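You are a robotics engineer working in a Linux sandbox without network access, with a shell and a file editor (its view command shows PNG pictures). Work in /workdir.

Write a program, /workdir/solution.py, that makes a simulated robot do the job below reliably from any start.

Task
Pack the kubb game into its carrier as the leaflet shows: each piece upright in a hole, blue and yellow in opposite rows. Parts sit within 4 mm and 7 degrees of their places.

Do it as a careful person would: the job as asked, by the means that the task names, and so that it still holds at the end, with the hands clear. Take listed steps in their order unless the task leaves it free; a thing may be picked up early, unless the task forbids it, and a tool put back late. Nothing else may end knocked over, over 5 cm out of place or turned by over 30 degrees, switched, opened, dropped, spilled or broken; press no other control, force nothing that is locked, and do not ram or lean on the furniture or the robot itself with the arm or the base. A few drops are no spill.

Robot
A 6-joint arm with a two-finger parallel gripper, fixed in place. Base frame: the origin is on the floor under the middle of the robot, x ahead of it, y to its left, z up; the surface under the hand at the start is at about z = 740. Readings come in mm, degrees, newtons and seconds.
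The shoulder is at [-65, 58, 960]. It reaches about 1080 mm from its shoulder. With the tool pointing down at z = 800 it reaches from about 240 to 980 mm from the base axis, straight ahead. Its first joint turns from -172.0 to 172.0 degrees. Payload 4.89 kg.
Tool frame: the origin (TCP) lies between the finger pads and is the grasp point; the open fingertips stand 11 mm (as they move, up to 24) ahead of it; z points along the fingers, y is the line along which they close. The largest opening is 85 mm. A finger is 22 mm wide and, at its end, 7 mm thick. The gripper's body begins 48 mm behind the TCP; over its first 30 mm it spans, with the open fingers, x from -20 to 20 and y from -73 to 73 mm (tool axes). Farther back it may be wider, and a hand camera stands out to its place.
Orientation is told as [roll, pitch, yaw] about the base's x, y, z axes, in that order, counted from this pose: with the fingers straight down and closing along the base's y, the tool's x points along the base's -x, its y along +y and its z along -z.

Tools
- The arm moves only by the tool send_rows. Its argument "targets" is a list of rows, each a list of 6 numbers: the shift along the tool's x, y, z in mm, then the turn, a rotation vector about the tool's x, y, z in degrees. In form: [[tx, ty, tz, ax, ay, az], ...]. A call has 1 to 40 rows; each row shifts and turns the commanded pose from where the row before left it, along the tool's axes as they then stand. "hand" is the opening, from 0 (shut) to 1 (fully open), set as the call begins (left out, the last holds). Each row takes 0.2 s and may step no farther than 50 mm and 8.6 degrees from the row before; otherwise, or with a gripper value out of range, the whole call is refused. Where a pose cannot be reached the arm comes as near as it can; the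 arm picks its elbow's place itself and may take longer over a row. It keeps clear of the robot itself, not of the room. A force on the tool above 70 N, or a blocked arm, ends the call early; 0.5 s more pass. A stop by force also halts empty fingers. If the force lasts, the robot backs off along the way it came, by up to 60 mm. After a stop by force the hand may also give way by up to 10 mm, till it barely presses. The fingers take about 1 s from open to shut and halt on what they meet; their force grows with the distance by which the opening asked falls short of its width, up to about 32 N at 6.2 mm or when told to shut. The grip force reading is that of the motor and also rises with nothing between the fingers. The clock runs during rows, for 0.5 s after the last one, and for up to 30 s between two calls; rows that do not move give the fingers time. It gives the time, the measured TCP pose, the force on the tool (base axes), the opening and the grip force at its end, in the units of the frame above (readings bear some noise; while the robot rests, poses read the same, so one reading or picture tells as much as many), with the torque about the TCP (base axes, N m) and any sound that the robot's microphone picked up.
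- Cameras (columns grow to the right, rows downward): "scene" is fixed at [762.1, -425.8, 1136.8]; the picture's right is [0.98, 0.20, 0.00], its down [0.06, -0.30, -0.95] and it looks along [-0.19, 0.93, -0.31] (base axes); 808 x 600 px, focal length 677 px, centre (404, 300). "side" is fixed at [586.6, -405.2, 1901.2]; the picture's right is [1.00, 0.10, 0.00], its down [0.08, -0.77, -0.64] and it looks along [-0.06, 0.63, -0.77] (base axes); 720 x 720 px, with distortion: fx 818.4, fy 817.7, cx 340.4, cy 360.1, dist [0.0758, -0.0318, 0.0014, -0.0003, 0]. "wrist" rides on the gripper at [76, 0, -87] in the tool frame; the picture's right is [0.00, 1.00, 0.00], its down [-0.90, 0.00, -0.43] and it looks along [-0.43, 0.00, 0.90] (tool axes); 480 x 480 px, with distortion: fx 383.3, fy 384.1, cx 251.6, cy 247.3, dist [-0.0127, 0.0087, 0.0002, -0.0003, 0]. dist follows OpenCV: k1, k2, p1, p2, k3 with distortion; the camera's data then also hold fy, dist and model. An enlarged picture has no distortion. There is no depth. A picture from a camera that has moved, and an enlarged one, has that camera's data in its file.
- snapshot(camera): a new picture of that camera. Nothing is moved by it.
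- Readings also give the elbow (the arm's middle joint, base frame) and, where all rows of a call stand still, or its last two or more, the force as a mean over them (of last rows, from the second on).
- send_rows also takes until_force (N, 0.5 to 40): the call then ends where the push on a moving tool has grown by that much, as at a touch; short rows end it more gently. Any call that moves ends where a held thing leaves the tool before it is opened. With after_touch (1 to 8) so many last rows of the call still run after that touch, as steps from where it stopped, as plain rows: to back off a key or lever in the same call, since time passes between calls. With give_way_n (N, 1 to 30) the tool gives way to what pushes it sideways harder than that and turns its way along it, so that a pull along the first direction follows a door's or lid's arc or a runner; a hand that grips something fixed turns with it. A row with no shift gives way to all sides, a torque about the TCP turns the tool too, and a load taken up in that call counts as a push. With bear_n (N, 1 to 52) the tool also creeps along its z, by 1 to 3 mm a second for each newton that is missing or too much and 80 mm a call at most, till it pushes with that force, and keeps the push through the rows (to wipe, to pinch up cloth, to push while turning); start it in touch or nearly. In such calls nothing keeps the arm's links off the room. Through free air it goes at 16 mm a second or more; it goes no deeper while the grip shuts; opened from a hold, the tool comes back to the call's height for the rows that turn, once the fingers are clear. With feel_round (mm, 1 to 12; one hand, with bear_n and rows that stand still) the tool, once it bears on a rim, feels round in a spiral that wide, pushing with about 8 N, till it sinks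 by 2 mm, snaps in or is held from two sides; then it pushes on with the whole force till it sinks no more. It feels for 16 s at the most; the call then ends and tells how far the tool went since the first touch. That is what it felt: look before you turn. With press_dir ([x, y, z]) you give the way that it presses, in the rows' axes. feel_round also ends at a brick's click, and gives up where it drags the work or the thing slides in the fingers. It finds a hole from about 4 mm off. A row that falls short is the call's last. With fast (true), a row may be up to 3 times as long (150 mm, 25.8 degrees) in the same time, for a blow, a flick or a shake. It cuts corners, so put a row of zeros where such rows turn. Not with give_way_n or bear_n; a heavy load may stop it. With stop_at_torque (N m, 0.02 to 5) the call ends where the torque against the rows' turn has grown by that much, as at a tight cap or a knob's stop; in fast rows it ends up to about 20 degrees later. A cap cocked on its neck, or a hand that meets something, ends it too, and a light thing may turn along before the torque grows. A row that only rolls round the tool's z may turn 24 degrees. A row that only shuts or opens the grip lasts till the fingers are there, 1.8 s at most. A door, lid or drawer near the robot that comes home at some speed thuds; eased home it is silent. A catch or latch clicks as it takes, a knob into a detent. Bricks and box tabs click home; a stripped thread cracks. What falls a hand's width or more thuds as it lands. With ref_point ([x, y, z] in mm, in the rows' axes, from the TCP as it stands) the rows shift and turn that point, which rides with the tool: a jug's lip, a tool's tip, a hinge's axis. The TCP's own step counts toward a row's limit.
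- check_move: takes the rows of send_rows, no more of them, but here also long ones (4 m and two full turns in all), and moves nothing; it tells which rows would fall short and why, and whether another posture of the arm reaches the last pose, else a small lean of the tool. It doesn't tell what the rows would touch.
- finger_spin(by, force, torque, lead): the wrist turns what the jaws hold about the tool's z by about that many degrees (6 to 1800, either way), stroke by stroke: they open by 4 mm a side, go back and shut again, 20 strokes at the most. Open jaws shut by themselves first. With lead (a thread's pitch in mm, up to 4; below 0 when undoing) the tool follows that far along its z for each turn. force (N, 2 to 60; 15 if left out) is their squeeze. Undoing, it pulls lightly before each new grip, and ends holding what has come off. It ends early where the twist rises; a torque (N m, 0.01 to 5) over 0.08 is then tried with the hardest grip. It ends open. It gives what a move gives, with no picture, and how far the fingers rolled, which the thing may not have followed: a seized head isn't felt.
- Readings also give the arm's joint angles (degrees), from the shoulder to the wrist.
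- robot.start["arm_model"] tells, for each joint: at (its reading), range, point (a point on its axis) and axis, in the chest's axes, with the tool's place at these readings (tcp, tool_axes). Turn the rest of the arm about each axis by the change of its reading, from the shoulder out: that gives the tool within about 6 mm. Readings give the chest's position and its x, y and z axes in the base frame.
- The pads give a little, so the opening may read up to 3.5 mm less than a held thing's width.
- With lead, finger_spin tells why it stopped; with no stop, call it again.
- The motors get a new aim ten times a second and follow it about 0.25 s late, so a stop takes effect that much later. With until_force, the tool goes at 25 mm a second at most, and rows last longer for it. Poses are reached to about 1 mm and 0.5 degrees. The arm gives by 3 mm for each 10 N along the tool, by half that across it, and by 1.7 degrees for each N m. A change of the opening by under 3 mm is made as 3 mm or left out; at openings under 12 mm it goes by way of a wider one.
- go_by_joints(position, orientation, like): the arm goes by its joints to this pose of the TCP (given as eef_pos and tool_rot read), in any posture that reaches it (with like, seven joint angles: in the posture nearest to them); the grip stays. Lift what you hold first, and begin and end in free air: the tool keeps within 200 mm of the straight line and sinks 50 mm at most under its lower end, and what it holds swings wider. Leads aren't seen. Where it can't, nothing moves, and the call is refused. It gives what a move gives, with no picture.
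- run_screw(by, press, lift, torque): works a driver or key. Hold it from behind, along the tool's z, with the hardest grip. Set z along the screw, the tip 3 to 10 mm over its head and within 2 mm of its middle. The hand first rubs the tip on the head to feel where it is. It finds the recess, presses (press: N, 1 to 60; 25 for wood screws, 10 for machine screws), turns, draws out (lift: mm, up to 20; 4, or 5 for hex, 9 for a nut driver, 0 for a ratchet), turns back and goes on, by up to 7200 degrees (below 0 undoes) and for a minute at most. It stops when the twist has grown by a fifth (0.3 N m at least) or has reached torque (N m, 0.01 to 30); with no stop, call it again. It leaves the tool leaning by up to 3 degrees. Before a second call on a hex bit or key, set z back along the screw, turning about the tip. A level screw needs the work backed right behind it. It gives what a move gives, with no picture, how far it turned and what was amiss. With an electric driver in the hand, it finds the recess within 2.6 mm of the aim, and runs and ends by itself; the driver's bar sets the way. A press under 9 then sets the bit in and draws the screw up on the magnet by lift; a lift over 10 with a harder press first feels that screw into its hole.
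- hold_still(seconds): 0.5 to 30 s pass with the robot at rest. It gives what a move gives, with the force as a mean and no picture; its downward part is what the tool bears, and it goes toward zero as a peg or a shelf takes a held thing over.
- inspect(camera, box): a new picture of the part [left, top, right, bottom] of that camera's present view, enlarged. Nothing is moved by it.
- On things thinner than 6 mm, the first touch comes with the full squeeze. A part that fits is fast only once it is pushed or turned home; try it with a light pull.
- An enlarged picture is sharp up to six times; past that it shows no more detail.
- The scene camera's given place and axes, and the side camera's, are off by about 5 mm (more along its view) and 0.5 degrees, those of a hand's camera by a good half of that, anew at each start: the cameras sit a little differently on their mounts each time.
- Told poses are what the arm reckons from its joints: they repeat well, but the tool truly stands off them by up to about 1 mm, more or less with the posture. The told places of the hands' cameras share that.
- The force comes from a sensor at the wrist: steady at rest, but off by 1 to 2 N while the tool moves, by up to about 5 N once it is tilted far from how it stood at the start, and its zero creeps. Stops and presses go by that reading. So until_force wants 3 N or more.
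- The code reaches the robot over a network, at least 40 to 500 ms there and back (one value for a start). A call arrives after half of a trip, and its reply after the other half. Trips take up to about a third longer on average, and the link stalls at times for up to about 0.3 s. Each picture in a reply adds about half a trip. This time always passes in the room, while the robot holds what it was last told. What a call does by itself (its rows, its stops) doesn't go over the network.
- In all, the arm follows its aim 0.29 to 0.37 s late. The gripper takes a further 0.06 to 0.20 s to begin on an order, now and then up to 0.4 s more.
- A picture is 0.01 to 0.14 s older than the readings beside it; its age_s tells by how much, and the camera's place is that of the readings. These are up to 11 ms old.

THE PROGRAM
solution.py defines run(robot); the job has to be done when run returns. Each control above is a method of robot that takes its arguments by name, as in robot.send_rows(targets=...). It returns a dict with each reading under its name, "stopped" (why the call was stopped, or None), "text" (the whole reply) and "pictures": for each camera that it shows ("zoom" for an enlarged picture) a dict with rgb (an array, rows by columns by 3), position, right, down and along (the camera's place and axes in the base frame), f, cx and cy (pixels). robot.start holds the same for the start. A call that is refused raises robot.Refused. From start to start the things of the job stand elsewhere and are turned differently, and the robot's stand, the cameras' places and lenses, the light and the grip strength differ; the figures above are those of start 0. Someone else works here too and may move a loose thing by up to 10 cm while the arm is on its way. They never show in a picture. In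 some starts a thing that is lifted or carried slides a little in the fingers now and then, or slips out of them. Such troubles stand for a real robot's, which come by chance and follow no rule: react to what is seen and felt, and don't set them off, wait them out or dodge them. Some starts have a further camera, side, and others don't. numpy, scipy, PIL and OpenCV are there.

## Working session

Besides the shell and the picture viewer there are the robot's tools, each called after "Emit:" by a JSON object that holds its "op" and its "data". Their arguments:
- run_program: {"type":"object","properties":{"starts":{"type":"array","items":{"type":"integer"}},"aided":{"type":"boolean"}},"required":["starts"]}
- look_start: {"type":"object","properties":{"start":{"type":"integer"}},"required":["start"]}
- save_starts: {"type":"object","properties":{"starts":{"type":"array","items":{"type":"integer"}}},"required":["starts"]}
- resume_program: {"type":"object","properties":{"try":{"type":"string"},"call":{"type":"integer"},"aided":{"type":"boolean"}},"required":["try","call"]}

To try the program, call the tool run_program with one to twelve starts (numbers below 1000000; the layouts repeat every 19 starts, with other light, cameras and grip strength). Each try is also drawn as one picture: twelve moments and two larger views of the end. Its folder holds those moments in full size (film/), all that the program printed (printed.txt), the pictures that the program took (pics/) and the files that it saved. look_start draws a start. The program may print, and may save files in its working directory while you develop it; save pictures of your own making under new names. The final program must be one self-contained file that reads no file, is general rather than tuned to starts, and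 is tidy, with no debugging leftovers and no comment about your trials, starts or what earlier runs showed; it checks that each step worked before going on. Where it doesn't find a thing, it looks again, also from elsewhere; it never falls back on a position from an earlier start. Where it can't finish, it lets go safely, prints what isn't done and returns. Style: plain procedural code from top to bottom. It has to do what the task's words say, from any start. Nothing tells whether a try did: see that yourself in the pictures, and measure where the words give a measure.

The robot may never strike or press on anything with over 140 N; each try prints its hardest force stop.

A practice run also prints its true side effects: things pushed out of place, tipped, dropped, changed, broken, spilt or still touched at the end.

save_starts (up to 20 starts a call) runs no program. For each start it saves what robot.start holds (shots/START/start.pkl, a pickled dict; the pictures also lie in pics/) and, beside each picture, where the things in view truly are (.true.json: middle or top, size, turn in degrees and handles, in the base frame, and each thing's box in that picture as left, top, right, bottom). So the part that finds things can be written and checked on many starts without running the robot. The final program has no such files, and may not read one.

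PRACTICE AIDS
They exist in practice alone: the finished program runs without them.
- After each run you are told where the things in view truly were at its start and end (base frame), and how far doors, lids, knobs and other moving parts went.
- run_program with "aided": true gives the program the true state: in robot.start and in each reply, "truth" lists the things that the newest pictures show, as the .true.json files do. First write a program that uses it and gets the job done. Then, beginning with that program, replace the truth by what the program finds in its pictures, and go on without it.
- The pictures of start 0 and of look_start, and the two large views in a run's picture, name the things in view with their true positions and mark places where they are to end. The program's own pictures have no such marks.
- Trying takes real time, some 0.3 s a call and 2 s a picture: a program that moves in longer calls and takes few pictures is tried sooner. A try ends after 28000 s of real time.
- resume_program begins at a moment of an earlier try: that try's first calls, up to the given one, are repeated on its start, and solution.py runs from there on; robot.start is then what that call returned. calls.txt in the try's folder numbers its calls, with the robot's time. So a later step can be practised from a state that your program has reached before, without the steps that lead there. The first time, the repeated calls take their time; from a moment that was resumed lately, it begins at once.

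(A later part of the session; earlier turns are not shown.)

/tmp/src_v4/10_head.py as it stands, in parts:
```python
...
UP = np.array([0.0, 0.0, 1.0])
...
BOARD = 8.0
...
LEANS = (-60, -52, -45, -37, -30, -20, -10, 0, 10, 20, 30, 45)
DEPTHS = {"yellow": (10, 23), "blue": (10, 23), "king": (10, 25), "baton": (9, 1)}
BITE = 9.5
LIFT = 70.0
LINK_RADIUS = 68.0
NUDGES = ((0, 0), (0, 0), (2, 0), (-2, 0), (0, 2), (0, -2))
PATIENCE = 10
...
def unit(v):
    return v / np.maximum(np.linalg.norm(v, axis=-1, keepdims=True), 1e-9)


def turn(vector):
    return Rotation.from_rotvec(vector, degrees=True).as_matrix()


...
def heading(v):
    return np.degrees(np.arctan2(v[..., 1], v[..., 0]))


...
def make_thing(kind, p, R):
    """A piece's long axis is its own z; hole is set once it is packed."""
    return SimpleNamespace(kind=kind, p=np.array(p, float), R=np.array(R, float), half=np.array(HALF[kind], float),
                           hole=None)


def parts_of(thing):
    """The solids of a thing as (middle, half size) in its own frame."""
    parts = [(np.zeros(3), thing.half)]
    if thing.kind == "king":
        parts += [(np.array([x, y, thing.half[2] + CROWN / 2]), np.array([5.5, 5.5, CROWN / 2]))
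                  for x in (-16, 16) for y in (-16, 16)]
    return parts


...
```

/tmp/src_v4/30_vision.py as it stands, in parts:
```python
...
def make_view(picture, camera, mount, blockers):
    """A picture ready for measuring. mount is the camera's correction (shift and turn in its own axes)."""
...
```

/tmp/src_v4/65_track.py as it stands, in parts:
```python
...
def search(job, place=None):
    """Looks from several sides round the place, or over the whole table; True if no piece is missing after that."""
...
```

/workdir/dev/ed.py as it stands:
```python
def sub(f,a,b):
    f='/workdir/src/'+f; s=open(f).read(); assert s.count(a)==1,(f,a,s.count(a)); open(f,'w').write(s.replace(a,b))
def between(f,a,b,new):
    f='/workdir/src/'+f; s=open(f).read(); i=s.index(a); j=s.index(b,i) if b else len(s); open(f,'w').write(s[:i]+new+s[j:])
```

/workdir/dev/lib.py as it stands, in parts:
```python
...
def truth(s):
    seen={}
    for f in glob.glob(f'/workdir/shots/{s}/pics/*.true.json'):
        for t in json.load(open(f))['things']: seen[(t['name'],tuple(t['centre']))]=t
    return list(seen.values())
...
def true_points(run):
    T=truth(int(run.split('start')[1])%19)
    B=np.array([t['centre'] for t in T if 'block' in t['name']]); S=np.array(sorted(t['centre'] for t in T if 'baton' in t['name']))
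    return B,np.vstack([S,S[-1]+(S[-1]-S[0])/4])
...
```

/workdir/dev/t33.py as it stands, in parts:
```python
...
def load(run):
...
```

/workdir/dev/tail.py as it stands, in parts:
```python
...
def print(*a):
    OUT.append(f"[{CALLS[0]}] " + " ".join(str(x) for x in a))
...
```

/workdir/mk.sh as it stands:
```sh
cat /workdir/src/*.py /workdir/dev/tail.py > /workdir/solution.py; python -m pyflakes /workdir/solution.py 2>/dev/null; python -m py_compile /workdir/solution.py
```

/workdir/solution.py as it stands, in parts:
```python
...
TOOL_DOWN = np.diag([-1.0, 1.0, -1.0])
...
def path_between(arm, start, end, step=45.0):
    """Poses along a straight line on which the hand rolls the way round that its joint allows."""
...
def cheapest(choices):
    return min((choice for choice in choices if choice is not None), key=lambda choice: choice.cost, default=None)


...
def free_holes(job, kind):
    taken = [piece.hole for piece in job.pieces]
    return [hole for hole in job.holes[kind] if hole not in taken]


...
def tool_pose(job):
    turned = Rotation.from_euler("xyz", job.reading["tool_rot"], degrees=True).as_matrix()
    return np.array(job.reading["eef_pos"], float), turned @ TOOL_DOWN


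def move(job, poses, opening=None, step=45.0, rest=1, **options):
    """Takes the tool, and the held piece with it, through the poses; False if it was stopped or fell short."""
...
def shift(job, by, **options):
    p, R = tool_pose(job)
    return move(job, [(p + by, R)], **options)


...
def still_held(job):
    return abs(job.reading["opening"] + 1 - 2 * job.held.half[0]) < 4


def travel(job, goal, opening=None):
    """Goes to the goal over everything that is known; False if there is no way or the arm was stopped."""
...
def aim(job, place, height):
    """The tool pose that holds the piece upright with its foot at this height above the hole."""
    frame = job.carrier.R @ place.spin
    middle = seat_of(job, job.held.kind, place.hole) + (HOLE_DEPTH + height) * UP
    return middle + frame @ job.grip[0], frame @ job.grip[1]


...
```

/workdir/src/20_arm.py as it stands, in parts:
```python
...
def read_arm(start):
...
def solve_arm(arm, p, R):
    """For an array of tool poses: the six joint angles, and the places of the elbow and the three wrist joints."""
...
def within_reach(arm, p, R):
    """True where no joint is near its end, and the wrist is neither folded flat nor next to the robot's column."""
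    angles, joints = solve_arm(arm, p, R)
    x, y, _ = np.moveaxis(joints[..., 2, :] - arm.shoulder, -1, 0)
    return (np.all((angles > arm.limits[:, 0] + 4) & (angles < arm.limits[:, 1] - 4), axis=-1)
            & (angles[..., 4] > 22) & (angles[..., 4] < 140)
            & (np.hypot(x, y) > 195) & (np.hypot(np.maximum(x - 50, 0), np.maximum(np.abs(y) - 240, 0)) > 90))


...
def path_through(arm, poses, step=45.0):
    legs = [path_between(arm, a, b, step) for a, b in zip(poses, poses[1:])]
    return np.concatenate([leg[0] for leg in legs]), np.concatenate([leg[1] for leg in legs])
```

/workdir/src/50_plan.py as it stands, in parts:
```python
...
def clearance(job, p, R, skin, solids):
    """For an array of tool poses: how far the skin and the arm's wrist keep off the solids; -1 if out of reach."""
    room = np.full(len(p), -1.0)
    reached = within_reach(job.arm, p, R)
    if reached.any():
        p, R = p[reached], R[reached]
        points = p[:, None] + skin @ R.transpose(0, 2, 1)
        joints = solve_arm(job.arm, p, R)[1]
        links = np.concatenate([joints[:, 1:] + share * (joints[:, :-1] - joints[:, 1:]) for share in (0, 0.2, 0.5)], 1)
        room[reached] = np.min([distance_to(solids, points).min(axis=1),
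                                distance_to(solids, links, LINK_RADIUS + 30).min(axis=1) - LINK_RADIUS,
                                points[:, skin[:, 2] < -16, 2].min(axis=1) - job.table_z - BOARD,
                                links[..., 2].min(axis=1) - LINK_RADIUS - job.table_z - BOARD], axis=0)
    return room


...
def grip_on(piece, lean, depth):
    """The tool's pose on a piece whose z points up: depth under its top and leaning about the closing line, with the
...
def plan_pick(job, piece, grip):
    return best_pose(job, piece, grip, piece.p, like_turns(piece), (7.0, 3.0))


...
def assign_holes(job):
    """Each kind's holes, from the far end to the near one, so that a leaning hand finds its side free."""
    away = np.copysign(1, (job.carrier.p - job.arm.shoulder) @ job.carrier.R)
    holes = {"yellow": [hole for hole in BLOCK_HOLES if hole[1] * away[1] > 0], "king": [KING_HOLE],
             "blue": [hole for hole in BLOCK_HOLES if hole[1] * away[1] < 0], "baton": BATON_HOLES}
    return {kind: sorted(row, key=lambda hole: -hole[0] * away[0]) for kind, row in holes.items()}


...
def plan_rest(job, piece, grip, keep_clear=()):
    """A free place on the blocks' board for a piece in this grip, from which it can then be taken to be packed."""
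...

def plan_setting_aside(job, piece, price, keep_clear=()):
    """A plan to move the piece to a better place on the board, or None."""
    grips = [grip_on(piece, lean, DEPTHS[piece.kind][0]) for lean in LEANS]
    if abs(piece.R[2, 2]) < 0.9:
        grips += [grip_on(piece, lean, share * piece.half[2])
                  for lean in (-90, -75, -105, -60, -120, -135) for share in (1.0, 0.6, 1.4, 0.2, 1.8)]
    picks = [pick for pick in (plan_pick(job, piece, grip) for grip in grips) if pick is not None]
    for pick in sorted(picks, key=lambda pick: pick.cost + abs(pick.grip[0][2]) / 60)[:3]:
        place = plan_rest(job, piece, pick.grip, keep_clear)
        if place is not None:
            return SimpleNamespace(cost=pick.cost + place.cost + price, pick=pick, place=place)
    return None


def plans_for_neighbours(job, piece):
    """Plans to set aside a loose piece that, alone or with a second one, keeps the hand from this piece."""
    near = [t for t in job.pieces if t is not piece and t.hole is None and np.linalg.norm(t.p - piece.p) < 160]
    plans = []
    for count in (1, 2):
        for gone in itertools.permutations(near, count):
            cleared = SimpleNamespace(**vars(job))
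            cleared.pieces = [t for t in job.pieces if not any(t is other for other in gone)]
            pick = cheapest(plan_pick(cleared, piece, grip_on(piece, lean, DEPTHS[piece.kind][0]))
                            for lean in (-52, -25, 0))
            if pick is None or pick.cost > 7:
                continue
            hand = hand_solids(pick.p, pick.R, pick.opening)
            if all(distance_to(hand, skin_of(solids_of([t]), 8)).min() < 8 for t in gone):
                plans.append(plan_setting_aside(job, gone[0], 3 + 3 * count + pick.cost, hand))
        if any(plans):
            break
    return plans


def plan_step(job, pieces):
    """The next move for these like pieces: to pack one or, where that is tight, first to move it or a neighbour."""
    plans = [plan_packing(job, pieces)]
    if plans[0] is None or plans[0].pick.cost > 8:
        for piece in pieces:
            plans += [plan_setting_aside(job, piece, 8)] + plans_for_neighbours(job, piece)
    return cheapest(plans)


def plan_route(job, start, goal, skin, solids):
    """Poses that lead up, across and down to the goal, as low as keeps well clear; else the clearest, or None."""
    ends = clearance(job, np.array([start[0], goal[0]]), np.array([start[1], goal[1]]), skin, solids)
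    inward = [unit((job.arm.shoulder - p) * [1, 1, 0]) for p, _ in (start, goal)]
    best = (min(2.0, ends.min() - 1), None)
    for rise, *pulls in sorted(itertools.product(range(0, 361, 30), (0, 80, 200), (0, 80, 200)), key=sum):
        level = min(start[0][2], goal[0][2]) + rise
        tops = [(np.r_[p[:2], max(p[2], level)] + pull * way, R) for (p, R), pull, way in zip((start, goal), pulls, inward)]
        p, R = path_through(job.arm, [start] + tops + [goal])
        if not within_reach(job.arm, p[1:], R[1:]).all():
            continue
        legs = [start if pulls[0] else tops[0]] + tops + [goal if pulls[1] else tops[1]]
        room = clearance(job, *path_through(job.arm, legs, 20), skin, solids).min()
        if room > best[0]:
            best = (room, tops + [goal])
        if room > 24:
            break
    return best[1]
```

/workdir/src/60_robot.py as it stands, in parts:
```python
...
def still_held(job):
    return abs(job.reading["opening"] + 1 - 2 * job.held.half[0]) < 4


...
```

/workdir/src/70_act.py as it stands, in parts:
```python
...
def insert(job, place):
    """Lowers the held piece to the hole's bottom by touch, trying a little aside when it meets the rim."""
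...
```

View /workdir/pics/a.jpg

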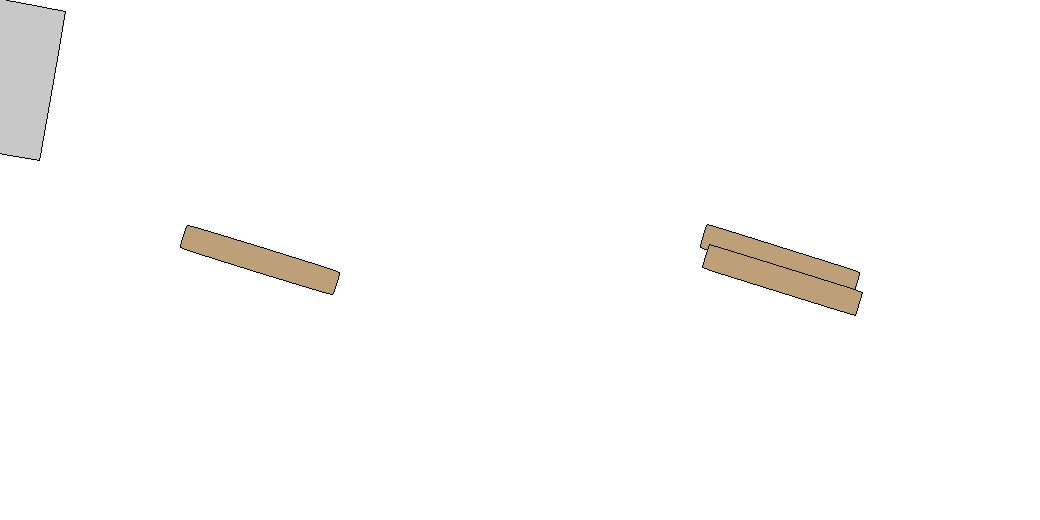

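```bash
cd /workdir && export OMP_NUM_THREADS=1; python - <<'EOF'
exec(open('dev/ed.py').read())
sub('20_arm.py','np.maximum(x - 50, 0), np.maximum(np.abs(y) - 240, 0)) > 90','np.maximum(x - 55, 0), np.maximum(np.abs(y) - 240, 0)) > 75')
between('50_plan.py','    for rise, *pulls in sorted','        p, R = path_through(job.arm, [start] + tops','''    for rise, *pulls in sorted(itertools.product(range(0, 361, 30), PULLS, PULLS), key=lambda way: np.abs(way).sum()):
        level = min(start[0][2], goal[0][2]) + rise
        tops = [(np.r_[p[:2], max(p[2], level)] + pull * way, R)
                for (p, R), pull, way in zip((start, goal), pulls, inward)]
''')
sub('10_head.py','LIFT = 70.0\n','LIFT = 70.0\nPULLS = (0, 80, 200, -120)\n')
EOF
sh mk.sh; python - <<'EOF'
import sys; sys.path.insert(0,'/workdir/dev')
from t33 import *
np.set_printoptions(precision=0)
for run in ('016_start201','017_start201','017_start14'):
    arm,good,bad,why=load(run)
    ok=lambda p,R:S.within_reach(arm,p,R)
    print(run,ok(*good).mean().round(2),ok(*bad).sum())
    for i in np.flatnonzero(ok(*bad)):
        a,j=S.solve_arm(arm,bad[0][i],bad[1][i]); print(a,j[2]-arm.shoulder)
K=pickle.load(open('/workdir/dev/world8.pkl','rb')); print([t.p for t in K if t.kind=='baton'])
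EOF
python dev/t9.py 11 12 015_start201
```

```text
016_start201 0.91 0
017_start201 0.92 0
017_start14 0.93 2
[ 88. -10. 101. 115. 103.  68.] [-125.  318.  412.]
[ 88. -11.  98. 116.  66.   9.] [-123.  318.  437.]
[array([734., 169., 760.]), array([778., 197., 760.]), array([822., 225., 760.]), array([909., 281., 760.]), array([866., 253., 760.]), array([959., 312., 760.])]
11 yaw 161 8 s . . . ASIDE-blue1/3 . ASIDE-blue1/3 ye4/12 . . . . bl2/12 . . . . . . .
12 yaw 75 6 s . . . . ASIDE-blue1/4!R ye6/2 . . . . . . . . . . . .
015_start201 yaw 161 8 s . . . ASIDE-blue1/3 . ASIDE-blue1/3 ye4/12 . . . . bl2/12 . . . . . . .
```

```bash
cd /workdir && export OMP_NUM_THREADS=1; cat > dev/t35.py <<'EOF'
exec(open('/workdir/dev/lib.py').read())
for s in range(19):
    T=truth(s); st=pickle.load(open(f'/workdir/shots/{s}/start.pkl','rb'))
    B,S=true_points(f'x_start{s}')
    c=[t for t in T if 'carrier' in t['name']][0]; b=[t for t in T if 'baton' in t['name']][0]
    key=[k for k in c if 'turn' in k or 'yaw' in k][0]
    job=SimpleNamespace(rng=np.random.default_rng(0),arm=read_arm(st),carrier=make_thing('carrier',c['centre'],turn(c[key]*UP)),leaflet=None,pieces=[],table_z=740,failed_poses=[])
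    job.whole_view={'scene':make_view(st['pictures']['scene'],'scene',np.zeros(6),[])}; job.holes=assign_holes(job); job.board_spots=B*[1,1,0]+748*UP
    r=np.linalg.norm((S-job.arm.shoulder)[:,:2],axis=1); p=S[r.argmax()]; out=unit((p-job.arm.shoulder)*[1,1,0]); res=[]
    for d in (0,3,6,10,20,40,70,100):
        job.pieces=[make_thing('baton',p+d*out,turn(b[key]*UP)@turn([0,90,0]))]
        pl=plan_step(job,job.pieces); res.append('-' if pl is None else f'{pl.pick.cost:.0f}'+('a' if pl.place.hole is None else ''))
    print(s,round(r.max()),round((b[key]-heading(out))%180),' '.join(res),'blocks',np.linalg.norm((B-job.arm.shoulder)[:,:2],axis=1).max().round())
EOF
python dev/t35.py
```

```text
0 925 23 2 2 2 2 2 2 2 3 blocks 958.0
1 931 22 2 2 2 2 2 2 2 3 blocks 881.0
2 739 14 2 2 2 2 2 2 2 2 blocks 875.0
3 907 19 2 2 2 2 2 2 2 3 blocks 979.0
4 766 27 2 2 2 2 2 2 2 2 blocks 796.0
5 897 12 2 2 2 3 3 3 3 3 blocks 968.0
6 910 21 2 2 2 2 2 2 2 3 blocks 958.0
7 822 21 2 2 2 2 2 2 2 2 blocks 871.0
8 945 14 3 3 3 3 3 3 3 3 blocks 965.0
9 904 11 3 3 3 3 3 3 3 3 blocks 989.0
10 830 32 2 2 2 2 2 2 2 2 blocks 878.0
11 736 13 2 2 2 2 2 2 2 2 blocks 879.0
12 798 22 2 2 2 2 2 2 2 2 blocks 921.0
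13 883 14 2 2 2 2 2 2 3 3 blocks 986.0
14 941 25 2 2 2 2 2 2 2 3 blocks 928.0
15 776 9 2 2 2 2 2 2 3 3 blocks 973.0
16 904 12 3 3 3 3 3 3 3 3 blocks 1014.0
17 893 19 2 2 2 2 2 2 2 3 blocks 968.0
18 862 19 2 2 2 2 2 2 2 2 blocks 901.0
```

```bash
cd /workdir && export OMP_NUM_THREADS=1; sed -i 's/turn(b\[key\]\*UP)@turn(\[0,90,0\])/turn((b[key]+90)*UP)@turn([0,90,0])/' dev/t35.py; python dev/t35.py
```

```text
0 925 23 2 2 2 2 2 3 - - blocks 958.0
1 931 22 2 2 2 2 2 3 - - blocks 881.0
2 739 14 2 2 2 2 2 2 2 2 blocks 875.0
3 907 19 2 2 2 2 2 2 - - blocks 979.0
4 766 27 2 2 2 2 2 2 2 2 blocks 796.0
5 897 12 2 2 2 2 2 3 - - blocks 968.0
6 910 21 2 2 2 2 2 2 8 - blocks 958.0
7 822 21 2 2 2 2 2 2 2 2 blocks 871.0
8 945 14 3 4 7 - - - - - blocks 965.0
9 904 11 2 2 2 2 3 - - - blocks 989.0
10 830 32 2 2 2 2 2 2 2 2 blocks 878.0
11 736 13 2 2 2 2 2 2 2 2 blocks 879.0
12 798 22 2 2 2 2 2 2 2 2 blocks 921.0
13 883 14 2 2 2 2 2 2 - - blocks 986.0
14 941 25 2 2 2 2 3 3 - - blocks 928.0
15 776 9 2 2 2 2 2 2 2 2 blocks 973.0
16 904 12 2 2 2 2 3 - - - blocks 1014.0
17 893 19 2 2 2 2 2 2 4 - blocks 968.0
18 862 19 2 2 2 2 2 2 2 3 blocks 901.0
```

```bash
cd /workdir && export OMP_NUM_THREADS=1; python - <<'EOF'
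exec(open('dev/ed.py').read())
between('50_plan.py','def plan_setting_aside','def plans_for_neighbours','''def plan_setting_aside(job, piece, price, keep_clear=(), roll=0):
    """A plan to move the piece to a better place on the board, or None. With roll, the hand comes at a slant to the
    piece's faces, which lets it reach farther; the piece turns square to the pads as they shut."""
    grips = [grip_on(piece, lean, DEPTHS[piece.kind][0]) for lean in LEANS]
    if is_lying(piece):
        grips += [grip_on(piece, lean, share * piece.half[2])
                  for lean in (-90, -75, -105, -60, -120, -135) for share in (1.0, 0.6, 1.4, 0.2, 1.8)]
    slant, ways = turn(roll * UP), []
    for p, R in grips:
        pick = plan_pick(job, piece, (slant @ (p - 0.3 * abs(roll) * R[:, 2]), slant @ R))
        if pick is not None:
            ways.append((pick.cost + abs(p[2]) / 60, pick, (p, R)))
    for _, pick, grip in sorted(ways, key=lambda way: way[0])[:3]:
        place = plan_rest(job, piece, grip, keep_clear)
        if place is not None:
            return SimpleNamespace(cost=pick.cost + place.cost + price, pick=pick, place=place)
    return None


''')
sub('50_plan.py','''            plans += [plan_setting_aside(job, piece, 8)] + plans_for_neighbours(job, piece)
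''','''            plans += [plan_setting_aside(job, piece, 8)] + plans_for_neighbours(job, piece)
    if not any(plans):
        plans = [plan_setting_aside(job, piece, 0, roll=roll) for piece in filter(is_lying, pieces) for roll in (-15, 15)]
''')
sub('10_head.py','''def parts_of(thing):''','''def is_lying(piece):
    return abs(piece.R[2, 2]) < 0.9


def parts_of(thing):''')
sub('50_plan.py','''                                points[:, skin[:, 2] < -16, 2].min(axis=1) - job.table_z - BOARD,
''','''                                points[:, skin[:, 2] < -16, 2].min(axis=1) - job.table_z - BOARD,
''')
EOF
sed -i "s/res.append('-' if pl is None else f'{pl.pick.cost:.0f}'+('a' if pl.place.hole is None else ''))/res.append('-' if pl is None else f'{pl.pick.cost:.0f}'+(f'a({(pl.pick.p+hand_skin(pl.pick.opening)@pl.pick.R.T)[:,2].min()-748:.1f},{pl.pick.grip[0][2]:.0f},{angle_between(pl.pick.R[:,2],-UP):.0f})' if pl.place.hole is None else ''))/; s/range(19)/(0,8,9,14,16)/" dev/t35.py; python dev/t35.py
```

```text
0 925 23 2 2 2 2 2 3 2a(0.7,-2,33) 3a(0.7,73,33) blocks 958.0
8 945 14 3 4 7 2a(1.5,0,15) 2a(1.3,-1,21) 2a(1.3,-1,21) - - blocks 965.0
9 904 11 2 2 2 2 3 1a(1.5,0,15) 2a(1.3,-1,21) - blocks 989.0
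14 941 25 2 2 2 2 3 3 2a(0.7,-34,33) - blocks 928.0
16 904 12 2 2 2 2 3 1a(1.5,0,15) 2a(1.3,-1,21) - blocks 1014.0
```

```bash
cd /workdir && cat > dev/inject.py <<'EOF'


# fault injection for testing the recovery; the case is chosen by the carrier's place
DONE = set()
def case(job):
    if not hasattr(case, "c"):
        case.c = min(CASES, key=lambda k: np.linalg.norm(job.carrier.p[:2] - CASES[k]))
    return case.c
def once(tag):
    if tag in DONE: return False
    DONE.add(tag); print("INJECT", tag); return True
_plan_step = plan_step
def plan_step(job, pieces):
    lying = [p for p in pieces if is_lying(p)]
    if case(job) == "roll" and lying and pieces[0].kind not in DONE:
        plan = cheapest(plan_setting_aside(job, p, 0, roll=r) for p in lying[:2] for r in (-15, 15))
        if plan and once(pieces[0].kind): return plan
    if case(job) == "carrier" and pieces[0].kind == "blue" and len(pieces) == 4 and once("drag"):
        c = job.carrier; top = c.p + 20 * UP
        R = min((c.R @ turn(a * UP) @ TOOL_DOWN for a in (0, 180)), key=lambda R: abs(solve_arm(job.arm, top, R)[0][5])) @ turn(90 * UP)
        if not within_reach(job.arm, top, R): R = R @ turn(180 * UP)
        travel(job, (top + 100 * UP, R), 0); move(job, [(top + 8 * UP, R)], step=10)
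        move(job, [(top + 8 * UP + 45 * unit((job.arm.shoulder - top) * [1, 1, 0]), R)], step=3); shift(job, 120 * UP)
    return _plan_step(job, pieces)
_pack_held = pack_held
def pack_held(job, place):
    k = job.held.kind
    if case(job) == "baton" and k == "baton" and (once("drop1") or (len(free_holes(job, k)) == 3 and once("drop2"))):
        P, R = path_between(job.arm, tool_pose(job), aim(job, place, 158)); n = len(P) // (5 if "drop2" not in DONE else 3)
        move(job, [(P[n], R[n])]); move(job, [], 40, rest=3)
    if case(job) == "oncarrier" and k in ("blue", "yellow") and len(free_holes(job, k)) == 3 and once("drop" + k):
        p, R = aim(job, place, 83); travel(job, (p + job.carrier.R @ [0, -0.5 * place.hole[1], 0], R)); move(job, [], 50, rest=3)
    return _pack_held(job, place) if still_held(job) else False
EOF
python - <<'EOF' >> dev/inject.py
exec(open('/workdir/dev/lib.py').read())
print('CASES =',{k:[t for t in truth(s) if 'carrier' in t['name']][0]['centre'][:2] for k,s in dict(roll=11,baton=8,oncarrier=4,carrier=9).items()})
EOF
tail -1 dev/inject.py; sh mk.sh; cat dev/inject.py >> solution.py
```

```text
CASES = {'roll': [371.0, 498.0], 'baton': [523.0, 550.0], 'oncarrier': [475.0, 459.0], 'carrier': [487.0, 622.0]}
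```

Emit:
{"op": "run_program", "data": {"starts": [315,312,308,313], "aided": true}}

```text
start 315: the program ran to its end; ended at 891 s after 534 calls; force stops 0; side effects: none; picture: runs/018_start315/film.png
truly, at the start (base frame, mm): kubb carrier middle [371.0, 498.0, 760.0], turned 39.0 degrees; kubb block middle [97.0, 580.0, 766.0], turned 163.0 degrees; kubb block middle [124.0, 643.0, 790.0], turned 146.0 degrees; kubb block middle [230.0, 718.0, 790.0], turned -50.0 degrees; kubb block middle [67.0, 793.0, 790.0], turned 101.0 degrees; kubb block middle [183.0, 598.0, 790.0], turned -14.0 degrees; kubb block middle [153.0, 787.0, 790.0], turned -126.0 degrees; kubb block middle [275.0, 764.0, 766.0], turned 163.0 degrees; kubb block middle [52.0, 712.0, 766.0], turned 163.0 degrees; kubb block middle [186.0, 672.0, 766.0], turned 163.0 degrees; kubb block middle [164.0, 873.0, 790.0], turned -73.0 degrees; throwing baton middle [514.0, 173.0, 760.0], turned -139.0 degrees; throwing baton middle [554.0, 207.0, 760.0], turned -139.0 degrees; throwing baton middle [593.0, 241.0, 760.0], turned -139.0 degrees; throwing baton middle [632.0, 275.0, 760.0], turned -139.0 degrees; throwing baton middle [672.0, 309.0, 760.0], turned -139.0 degrees
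truly, at the end (base frame, mm): 
calls 534 cpu 140 [534] All pieces stand in their holes.

start 312: the program ran to its end; ended at 897 s after 562 calls; force stops 0; side effects: none; picture: runs/018_start312/film.png
truly, at the start (base frame, mm): kubb carrier middle [523.0, 549.0, 760.0], turned 51.0 degrees; kubb block middle [304.0, 623.0, 766.0], turned -172.0 degrees; kubb block middle [385.0, 801.0, 790.0], turned 20.0 degrees; kubb block middle [437.0, 761.0, 790.0], turned -50.0 degrees; kubb block middle [349.0, 665.0, 790.0], turned -144.0 degrees; kubb block middle [328.0, 769.0, 790.0], turned -44.0 degrees; kubb block middle [381.0, 910.0, 790.0], turned 156.0 degrees; kubb block middle [482.0, 807.0, 766.0], turned -172.0 degrees; kubb block middle [259.0, 755.0, 766.0], turned -172.0 degrees; kubb block middle [393.0, 715.0, 766.0], turned -172.0 degrees; kubb block middle [425.0, 872.0, 790.0], turned -52.0 degrees; throwing baton middle [734.0, 169.0, 760.0], turned -147.0 degrees; throwing baton middle [778.0, 197.0, 760.0], turned -147.0 degrees; throwing baton middle [822.0, 225.0, 760.0], turned -147.0 degrees; throwing baton middle [866.0, 253.0, 760.0], turned -147.0 degrees; throwing baton middle [909.0, 281.0, 760.0], turned -147.0 degrees
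truly, at the end (base frame, mm): kubb carrier middle [523.0, 549.0, 760.0], turned 51.0 degrees; kubb block middle [406.0, 505.0, 790.0], turned 52.0 degrees; kubb block middle [473.0, 589.0, 790.0], turned 51.0 degrees; kubb block middle [506.0, 631.0, 790.0], turned -129.0 degrees; kubb block middle [540.0, 674.0, 790.0], turned -129.0 degrees; kubb block middle [439.0, 547.0, 790.0], turned -129.0 degrees; kubb block middle [505.0, 425.0, 790.0], turned 141.0 degrees; kubb block middle [572.0, 509.0, 790.0], turned 51.0 degrees; kubb block middle [640.0, 593.0, 790.0], turned 52.0 degrees; kubb block middle [607.0, 551.0, 790.0], turned 51.0 degrees; kubb block middle [538.0, 467.0, 790.0], turned -129.0 degrees; throwing baton middle [601.0, 647.0, 828.0], turned 111.0 degrees; throwing baton middle [578.0, 618.0, 828.0], turned 51.0 degrees; throwing baton middle [554.0, 588.0, 828.0], turned 51.0 degrees; throwing baton middle [491.0, 510.0, 828.0], turned 30.0 degrees; throwing baton middle [467.0, 481.0, 828.0], turned 36.0 degrees
calls 562 cpu 169 [562] All pieces stand in their holes.

start 308: the program ran to its end; ended at 944 s after 521 calls; force stops 0; side effects: none; picture: runs/018_start308/film.png
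truly, at the start (base frame, mm): kubb carrier middle [475.0, 459.0, 760.0], turned -52.0 degrees; kubb block middle [173.0, 530.0, 766.0], turned 61.0 degrees; kubb block middle [175.0, 709.0, 790.0], turned -54.0 degrees; kubb block middle [218.0, 567.0, 790.0], turned 149.0 degrees; kubb block middle [52.0, 614.0, 790.0], turned 58.0 degrees; kubb block middle [354.0, 626.0, 790.0], turned 178.0 degrees; kubb block middle [183.0, 786.0, 790.0], turned 137.0 degrees; kubb block middle [354.0, 711.0, 766.0], turned 61.0 degrees; kubb block middle [130.0, 663.0, 766.0], turned 61.0 degrees; kubb block middle [263.0, 621.0, 766.0], turned 61.0 degrees; kubb block middle [239.0, 747.0, 790.0], turned 90.0 degrees; throwing baton middle [599.0, 79.0, 760.0], turned -133.0 degrees; throwing baton middle [635.0, 116.0, 760.0], turned -133.0 degrees; throwing baton middle [671.0, 154.0, 760.0], turned -133.0 degrees; throwing baton middle [707.0, 192.0, 760.0], turned -133.0 degrees; throwing baton middle [742.0, 229.0, 760.0], turned -133.0 degrees
truly, at the end (base frame, mm): 
calls 521 cpu 135 [521] All pieces stand in their holes.

start 313: the program ran to its end; ended at 1076 s after 484 calls; force stops 0; side effects: none; picture: runs/018_start313/film.png
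truly, at the start (base frame, mm): kubb carrier middle [487.0, 622.0, 760.0], turned 57.0 degrees; kubb block middle [256.0, 677.0, 766.0], turned 48.0 degrees; kubb block middle [134.0, 790.0, 790.0], turned 109.0 degrees; kubb block middle [419.0, 778.0, 790.0], turned 133.0 degrees; kubb block middle [162.0, 731.0, 790.0], turned -133.0 degrees; kubb block middle [341.0, 852.0, 790.0], turned -46.0 degrees; kubb block middle [290.0, 903.0, 790.0], turned -39.0 degrees; kubb block middle [425.0, 869.0, 766.0], turned 48.0 degrees; kubb block middle [205.0, 807.0, 766.0], turned 48.0 degrees; kubb block middle [341.0, 773.0, 766.0], turned 48.0 degrees; kubb block middle [354.0, 944.0, 790.0], turned 76.0 degrees; throwing baton middle [666.0, 234.0, 760.0], turned -144.0 degrees; throwing baton middle [708.0, 265.0, 760.0], turned -144.0 degrees; throwing baton middle [751.0, 295.0, 760.0], turned -144.0 degrees; throwing baton middle [793.0, 325.0, 760.0], turned -144.0 degrees; throwing baton middle [835.0, 356.0, 760.0], turned -144.0 degrees
truly, at the end (base frame, mm): kubb carrier middle [468.0, 592.0, 760.0], turned 57.0 degrees; kubb block middle [355.0, 536.0, 790.0], turned 57.0 degrees; kubb block middle [444.0, 672.0, 790.0], turned 57.0 degrees; kubb block middle [473.0, 718.0, 790.0], turned 147.0 degrees; kubb block middle [415.0, 627.0, 790.0], turned -123.0 degrees; kubb block middle [385.0, 581.0, 790.0], turned -33.0 degrees; kubb block middle [552.0, 604.0, 790.0], turned -123.0 degrees; kubb block middle [464.0, 467.0, 790.0], turned 58.0 degrees; kubb block middle [523.0, 558.0, 790.0], turned 58.0 degrees; kubb block middle [493.0, 513.0, 790.0], turned 57.0 degrees; kubb block middle [580.0, 649.0, 790.0], turned 57.0 degrees; throwing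 baton middle [536.0, 698.0, 828.0], turned 27.0 degrees; throwing baton middle [515.0, 666.0, 828.0], turned 42.0 degrees; throwing baton middle [495.0, 633.0, 828.0], turned 57.0 degrees; throwing baton middle [441.0, 549.0, 828.0], turned 58.0 degrees; throwing baton middle [420.0, 518.0, 828.0], turned 42.0 degrees
calls 484 cpu 146 [484] All pieces stand in their holes.
```

```bash
cd /workdir && sh ev.sh 018; python - <<'EOF'
import cv2,numpy as np
ims=[cv2.imread(f'/workdir/runs/018_start{s}/film.png')[600:] for s in (315,308)]
cv2.imwrite('/workdir/pics/a.jpg',np.vstack(ims))
EOF
```

```text
== 018_start308
[90] yellow [353. 711. 766.] (0, -64) 2 2 190.4
   [98] INJECT dropyellow
   [100] !! None {'mean force': [2.79, -1.23, -1.38], "joints allow a turn about the tool's z of": [290.0, -60.0], 'heard': 'thud'} 49.9 [508.7, 465.7, 9
[246] blue [323. 714. 791.] (0, 64) 1 1 454.1
   [254] INJECT dropblue
 SLIP [255] 5:
== 018_start312
[66] yellow [483. 807. 766.] (54, -64) 3 SLIP [74] 3:
[133] blue [386. 801. 791.] None 2 4 253 SLIP [142] 5:
[225] blue [329. 769. 791.] (54, 64) 1 1 SLIP [233] 3:
[341] king [749. 330. 816.] (0, 0) 1 1 547.3
   [361] bottom [ 0.4 -0.1 -29.8] True
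[366] baton [734. 169. 760.] (126, 0) 3 2 582.4
   [374] INJECT drop1
   [376] !! None {'mean force': [0.27, 0.97, -2.39], "joints allow a turn about the tool's z of": [140.0, -200.0], 'heard': 'thud'} 40.5 [722.5, 250.3, 9
[461] baton [866. 253. 760.] (-50, 0) 3 2 735.4
   [469] INJECT drop2
   [471] !! None {'mean force': [-0.95, 0.08, 0.58], "joints allow a turn about the tool's z of": [240.0, -100.0], 'heard': 'thud'} 40.5 [689.5, 386.4, 9
== 018_start313
[176] blue [245. 791. 791.] (108, 64) 1 1 418.3
   [201] INJECT drag
[205] blue [134. 790. 791.] (54, 64) 1 1 484.6
   [217] carrier 0.39 644.0
   [217] carrier again 0.99 635.0 [-18.4 -29.2 0 ]
== 018_start315
   [41] INJECT yellow
[41] yellow [ 52. 713. 767.] None 1 5 66.9
   [50] FAILED None 50.4
[179] yellow [186. 673. 766.] (-108, 64) 4 12 329.3
   [204] INJECT blue
[204] blue [ 97. 580. 767.] None 1 5 366.7
   [213] FAILED None 50.0
[344] king [419. 275. 816.] (0, 0) 1 1 572.6
   [369] INJECT baton
```

View /workdir/pics/a.jpg

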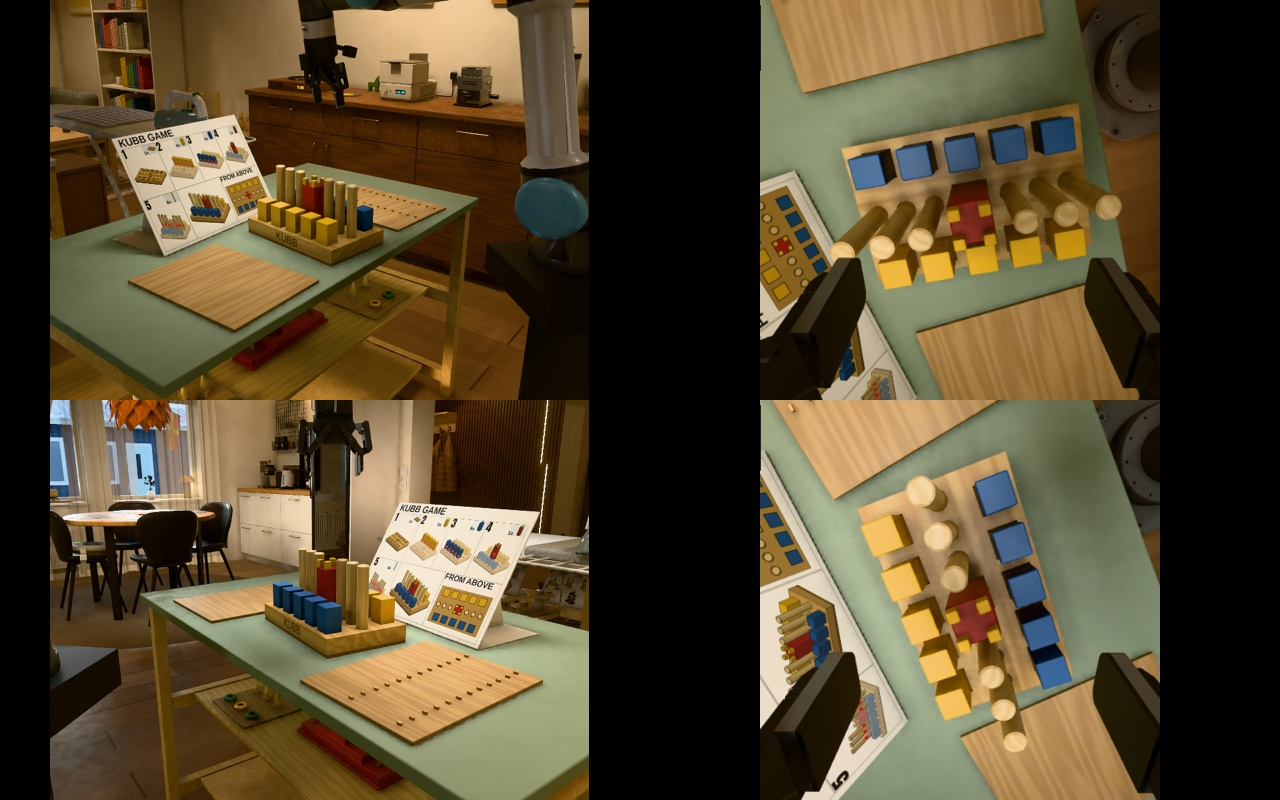

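```bash
cd /workdir/runs/018_start315 && awk '/^\[(4[5-9]|50|21[0-3])\] /{p=1} /^\[/{if($0!~/^\[(4[5-9]|50|21[0-3])\] /)p=0} p' texts.txt | grep -E "^\[|eef|force|opening|stopped|torque" | tr '\n' ' ' | sed 's/ \[\([0-9]*\)\] send/\n[\1] send/g' | cut -c1-260; grep -A12 "INJECT baton" log.txt | cut -c1-150; grep -B3 -A3 "bottom.*-29.8" ../018_start312/log.txt | cut -c1-200
```

```text
[46] send_rows 1 {} eef_pos: [47.9, 708.4, 843.1] contact_force: [-0.1, -0.3, -0.5] torque: [0.05, -0.01, 0.03] opening: 50.4 grasp_force: 0.1
[47] send_rows 13 {'until_force': 6} eef_pos: [48.8, 709.0, 784.6] contact_force: [-0.1, -0.5, -0.4] torque: [0.08, -0.01, 0.04] opening: 50.4 grasp_force: 0.0
[48] send_rows 3 {'hand': 0.0} eef_pos: [48.4, 708.9, 786.3] contact_force: [-1.9, -0.3, 3.3] mean force: [-1.38, -0.45, 2.59] torque: [-0.03, 0.06, 0.0] opening: 39.2 grasp_force: 20.6
[49] send_rows 2 {'hand': 0.5882352941176471} eef_pos: [48.0, 708.7, 786.3] contact_force: [0.2, -0.2, -0.4] mean force: [-0.15, -0.3, 0.34] torque: [0.03, 0.04, 0.03] opening: 50.4 grasp_force: 0.0
[50] send_rows 4 {} eef_pos: [48.3, 709.7, 854.6] contact_force: [-0.1, -0.3, -0.6] torque: [0.06, -0.02, 0.01] opening: 50.4 grasp_force: 0.2
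[210] send_rows 13 {'until_force': 6} eef_pos: [124.0, 560.2, 784.8] contact_force: [1.2, 0.2, -0.2] torque: [-0.06, 0.15, -0.02] opening: 50.0 grasp_force: 0.0
[211] send_rows 3 {'hand': 0.0} eef_pos: [124.5, 560.8, 786.0] contact_force: [0.9, -1.1, 3.2] mean force: [1.11, -0.45, 2.15] torque: [0.07, 0.14, -0.03] opening: 39.9 grasp_force: 19.6
[212] send_rows 2 {'hand': 0.5882352941176471} eef_pos: [123.6, 560.9, 784.2] contact_force: [1.0, -0.4, 0.3] mean force: [1.08, -0.49, 0.87] torque: [0.04, 0.11, -0.04] opening: 50.0 grasp_force: 0.1
[213] send_rows 4 {} eef_pos: [124.0, 560.4, 854.5] contact_force: [1.0, -0.2, -0.3] torque: [0.0, 0.13, -0.04] opening: 50.0 grasp_force: 0.1 
[369] INJECT baton
[369] baton [514. 174. 761.] None 2 4 608.4
[373]   close 0.9 [ 0.2  0.  -0.3]
[381] baton [125. 594. 761.] (126, 0) 2 2 635.7
[385]   close 0.91 [-0.8  1.7 -0.3]
[393]   in hand [0.7 1.1 0. ] [ 0.5  0.1 -0.1] carrier [ 0.1 -0.   0.2] [(1.0, 58.0), (0.98, 69.2), (0.95, 55.0)]
[398]   in hand [-0.   0.1 -2.5] [ 0.1  0.1 -0. ] carrier [-0.5  0.2  0. ] [(1.0, 61.1), (0.92, 48.2), (0.96, 44.0)]
[401]    bottom [  0.6   0.2 -33.8] True
[406]   packed 0.95 160 0.9 0.1
[406] baton [553. 208. 760.] (88, 0) 3 2 674.3
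[410]   close 0.85 [ 0.5  0.2 -0.3]
[418]   in hand [0.3 0.4 0.6] [-0.  -0.1  0. ] carrier [ 0.1 -0.   0.1] [(0.97, 64.1), (1.0, 60.0), (0.98, 53.0)]
[423]   in hand [ 0.4 -0.2 -1.5] [ 0.  0. -0.] carrier [ 0.3 -0.   0. ] [(0.96, 42.1), (1.0, 42.0), (0.96, 50.0)]
[345]   close 0.9 [ 0.3  0.3 -0.5]
[353]   in hand [ 0.2  0.2 -3.9] [-0. -0. -0.] carrier [ 0.  -0.2 -0.2] [(0.98, 75.5), (0.97, 94.9), (0.99, 82.9)]
[358]   in hand [ 0.  -0.   1.9] [-0.   0.2  0. ] carrier [-0.   0.1  0. ] [(1.0, 75.5), (0.97, 56.7), (0.96, 70.9)]
[361]    bottom [  0.4  -0.1 -29.8] True
[366]   packed 0.98 146 0.9 0.1
[366] baton [734. 169. 760.] (126, 0) 3 2 582.4
[370]   carrier 0.0 0.0
```

```bash
cd /workdir && python - <<'EOF'
import glob,re,collections
C=collections.Counter(); D=collections.Counter()
for f in glob.glob('runs/01[458]*/texts.txt')+glob.glob('runs/008*/texts.txt'):
    B=re.split(r'\n(?=\[\d+\] )',open(f).read())
    for a,b in zip(B,B[1:]):
        if "'hand': 0.0}" in a.split('\n')[0]:
            o=[float(re.search(r'opening: ([\d.]+)',x).group(1)) for x in (a,b)]; g=float(re.search(r'grasp_force: ([\d.]+)',a).group(1))
            C[(round(o[0]),round(o[1]))]+=1; D[round(g/5)*5]+=1
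print(sorted(C.items())); print(sorted(D.items()))
EOF
```

```text
[((0, 0), 1), ((0, 50), 1), ((23, 23), 6), ((24, 24), 142), ((36, 0), 2), ((36, 1), 2), ((36, 2), 9), ((36, 18), 1), ((36, 24), 1), ((36, 36), 274), ((39, 50), 1), ((40, 50), 1), ((44, 26), 1), ((44, 44), 24)]
[(20, 66), (25, 43), (30, 109), (35, 66), (40, 155), (45, 27)]
```

```bash
cd /workdir && python - <<'EOF'
exec(open('dev/ed.py').read())
sub('60_robot.py','''    return abs(job.reading["opening"] + 1 - 2 * job.held.half[0]) < 4''','''    return -4 < job.reading["opening"] - 2 * job.held.half[0] < 6''')
sub('50_plan.py','''With roll, the hand comes at a slant to the
    piece's faces, which lets it reach farther; the piece turns square to the pads as they shut."""''','''With roll, the hand comes at a slant to the
    piece's faces, which lets it reach farther."""''')
EOF
sh mk.sh; cat dev/inject.py >> solution.py
```

```text
(no output)
```

Emit:
{"op": "run_program", "data": {"starts": [334], "aided": true}}

```text
start 334: the program ran to its end; ended at 806 s after 532 calls; force stops 0; side effects: none; picture: runs/019_start334/film.png
truly, at the start (base frame, mm): kubb carrier middle [371.0, 498.0, 760.0], turned 39.0 degrees; kubb block middle [97.0, 580.0, 766.0], turned 163.0 degrees; kubb block middle [123.0, 643.0, 790.0], turned 146.0 degrees; kubb block middle [230.0, 718.0, 790.0], turned -50.0 degrees; kubb block middle [67.0, 793.0, 790.0], turned 101.0 degrees; kubb block middle [182.0, 598.0, 790.0], turned -14.0 degrees; kubb block middle [152.0, 787.0, 790.0], turned -126.0 degrees; kubb block middle [274.0, 765.0, 766.0], turned 163.0 degrees; kubb block middle [52.0, 712.0, 766.0], turned 163.0 degrees; kubb block middle [186.0, 672.0, 766.0], turned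 163.0 degrees; kubb block middle [163.0, 873.0, 790.0], turned -73.0 degrees; throwing baton middle [514.0, 173.0, 760.0], turned -139.0 degrees; throwing baton middle [554.0, 208.0, 760.0], turned -139.0 degrees; throwing baton middle [593.0, 242.0, 760.0], turned -139.0 degrees; throwing baton middle [632.0, 276.0, 760.0], turned -139.0 degrees; throwing baton middle [671.0, 310.0, 760.0], turned -139.0 degrees
truly, at the end (base frame, mm): kubb carrier middle [371.0, 498.0, 760.0], turned 39.0 degrees; kubb block middle [326.0, 381.0, 790.0], turned -52.0 degrees; kubb block middle [454.0, 481.0, 790.0], turned 129.0 degrees; kubb block middle [411.0, 448.0, 790.0], turned -52.0 degrees; kubb block middle [369.0, 414.0, 790.0], turned 38.0 degrees; kubb block middle [495.0, 514.0, 790.0], turned 38.0 degrees; kubb block middle [417.0, 615.0, 790.0], turned -141.0 degrees; kubb block middle [289.0, 515.0, 790.0], turned 39.0 degrees; kubb block middle [331.0, 548.0, 790.0], turned 39.0 degrees; kubb block middle [247.0, 480.0, 790.0], turned 129.0 degrees; kubb block middle [375.0, 582.0, 790.0], turned -141.0 degrees; throwing baton middle [470.0, 577.0, 828.0], turned -14.0 degrees; throwing baton middle [440.0, 553.0, 828.0], turned 39.0 degrees; throwing baton middle [410.0, 529.0, 828.0], turned 39.0 degrees; throwing baton middle [332.0, 467.0, 828.0], turned 39.0 degrees; throwing baton middle [303.0, 443.0, 828.0], turned 8.0 degrees
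calls 532 cpu 102 [532] All pieces stand in their holes.
```

```bash
cd /workdir && sh ev.sh 019; sh mk.sh
```

```text
== 019_start334
   [41] INJECT yellow
[163] yellow [186. 672. 767.] (-108, 64) 4 12 267.3
   [188] INJECT blue
[299] blue [167. 824. 763.] (-108, -64) 2 12 453.3
   [303] close 0.98 [ 0.5 -0.4 3.9]
[324] king [419. 274. 817.] (0, 0) 1 1 4 SLIP [332] 3:
[342] king [418. 273. 816.] (0, 0) 1 1 514.7
   [366] INJECT baton
```

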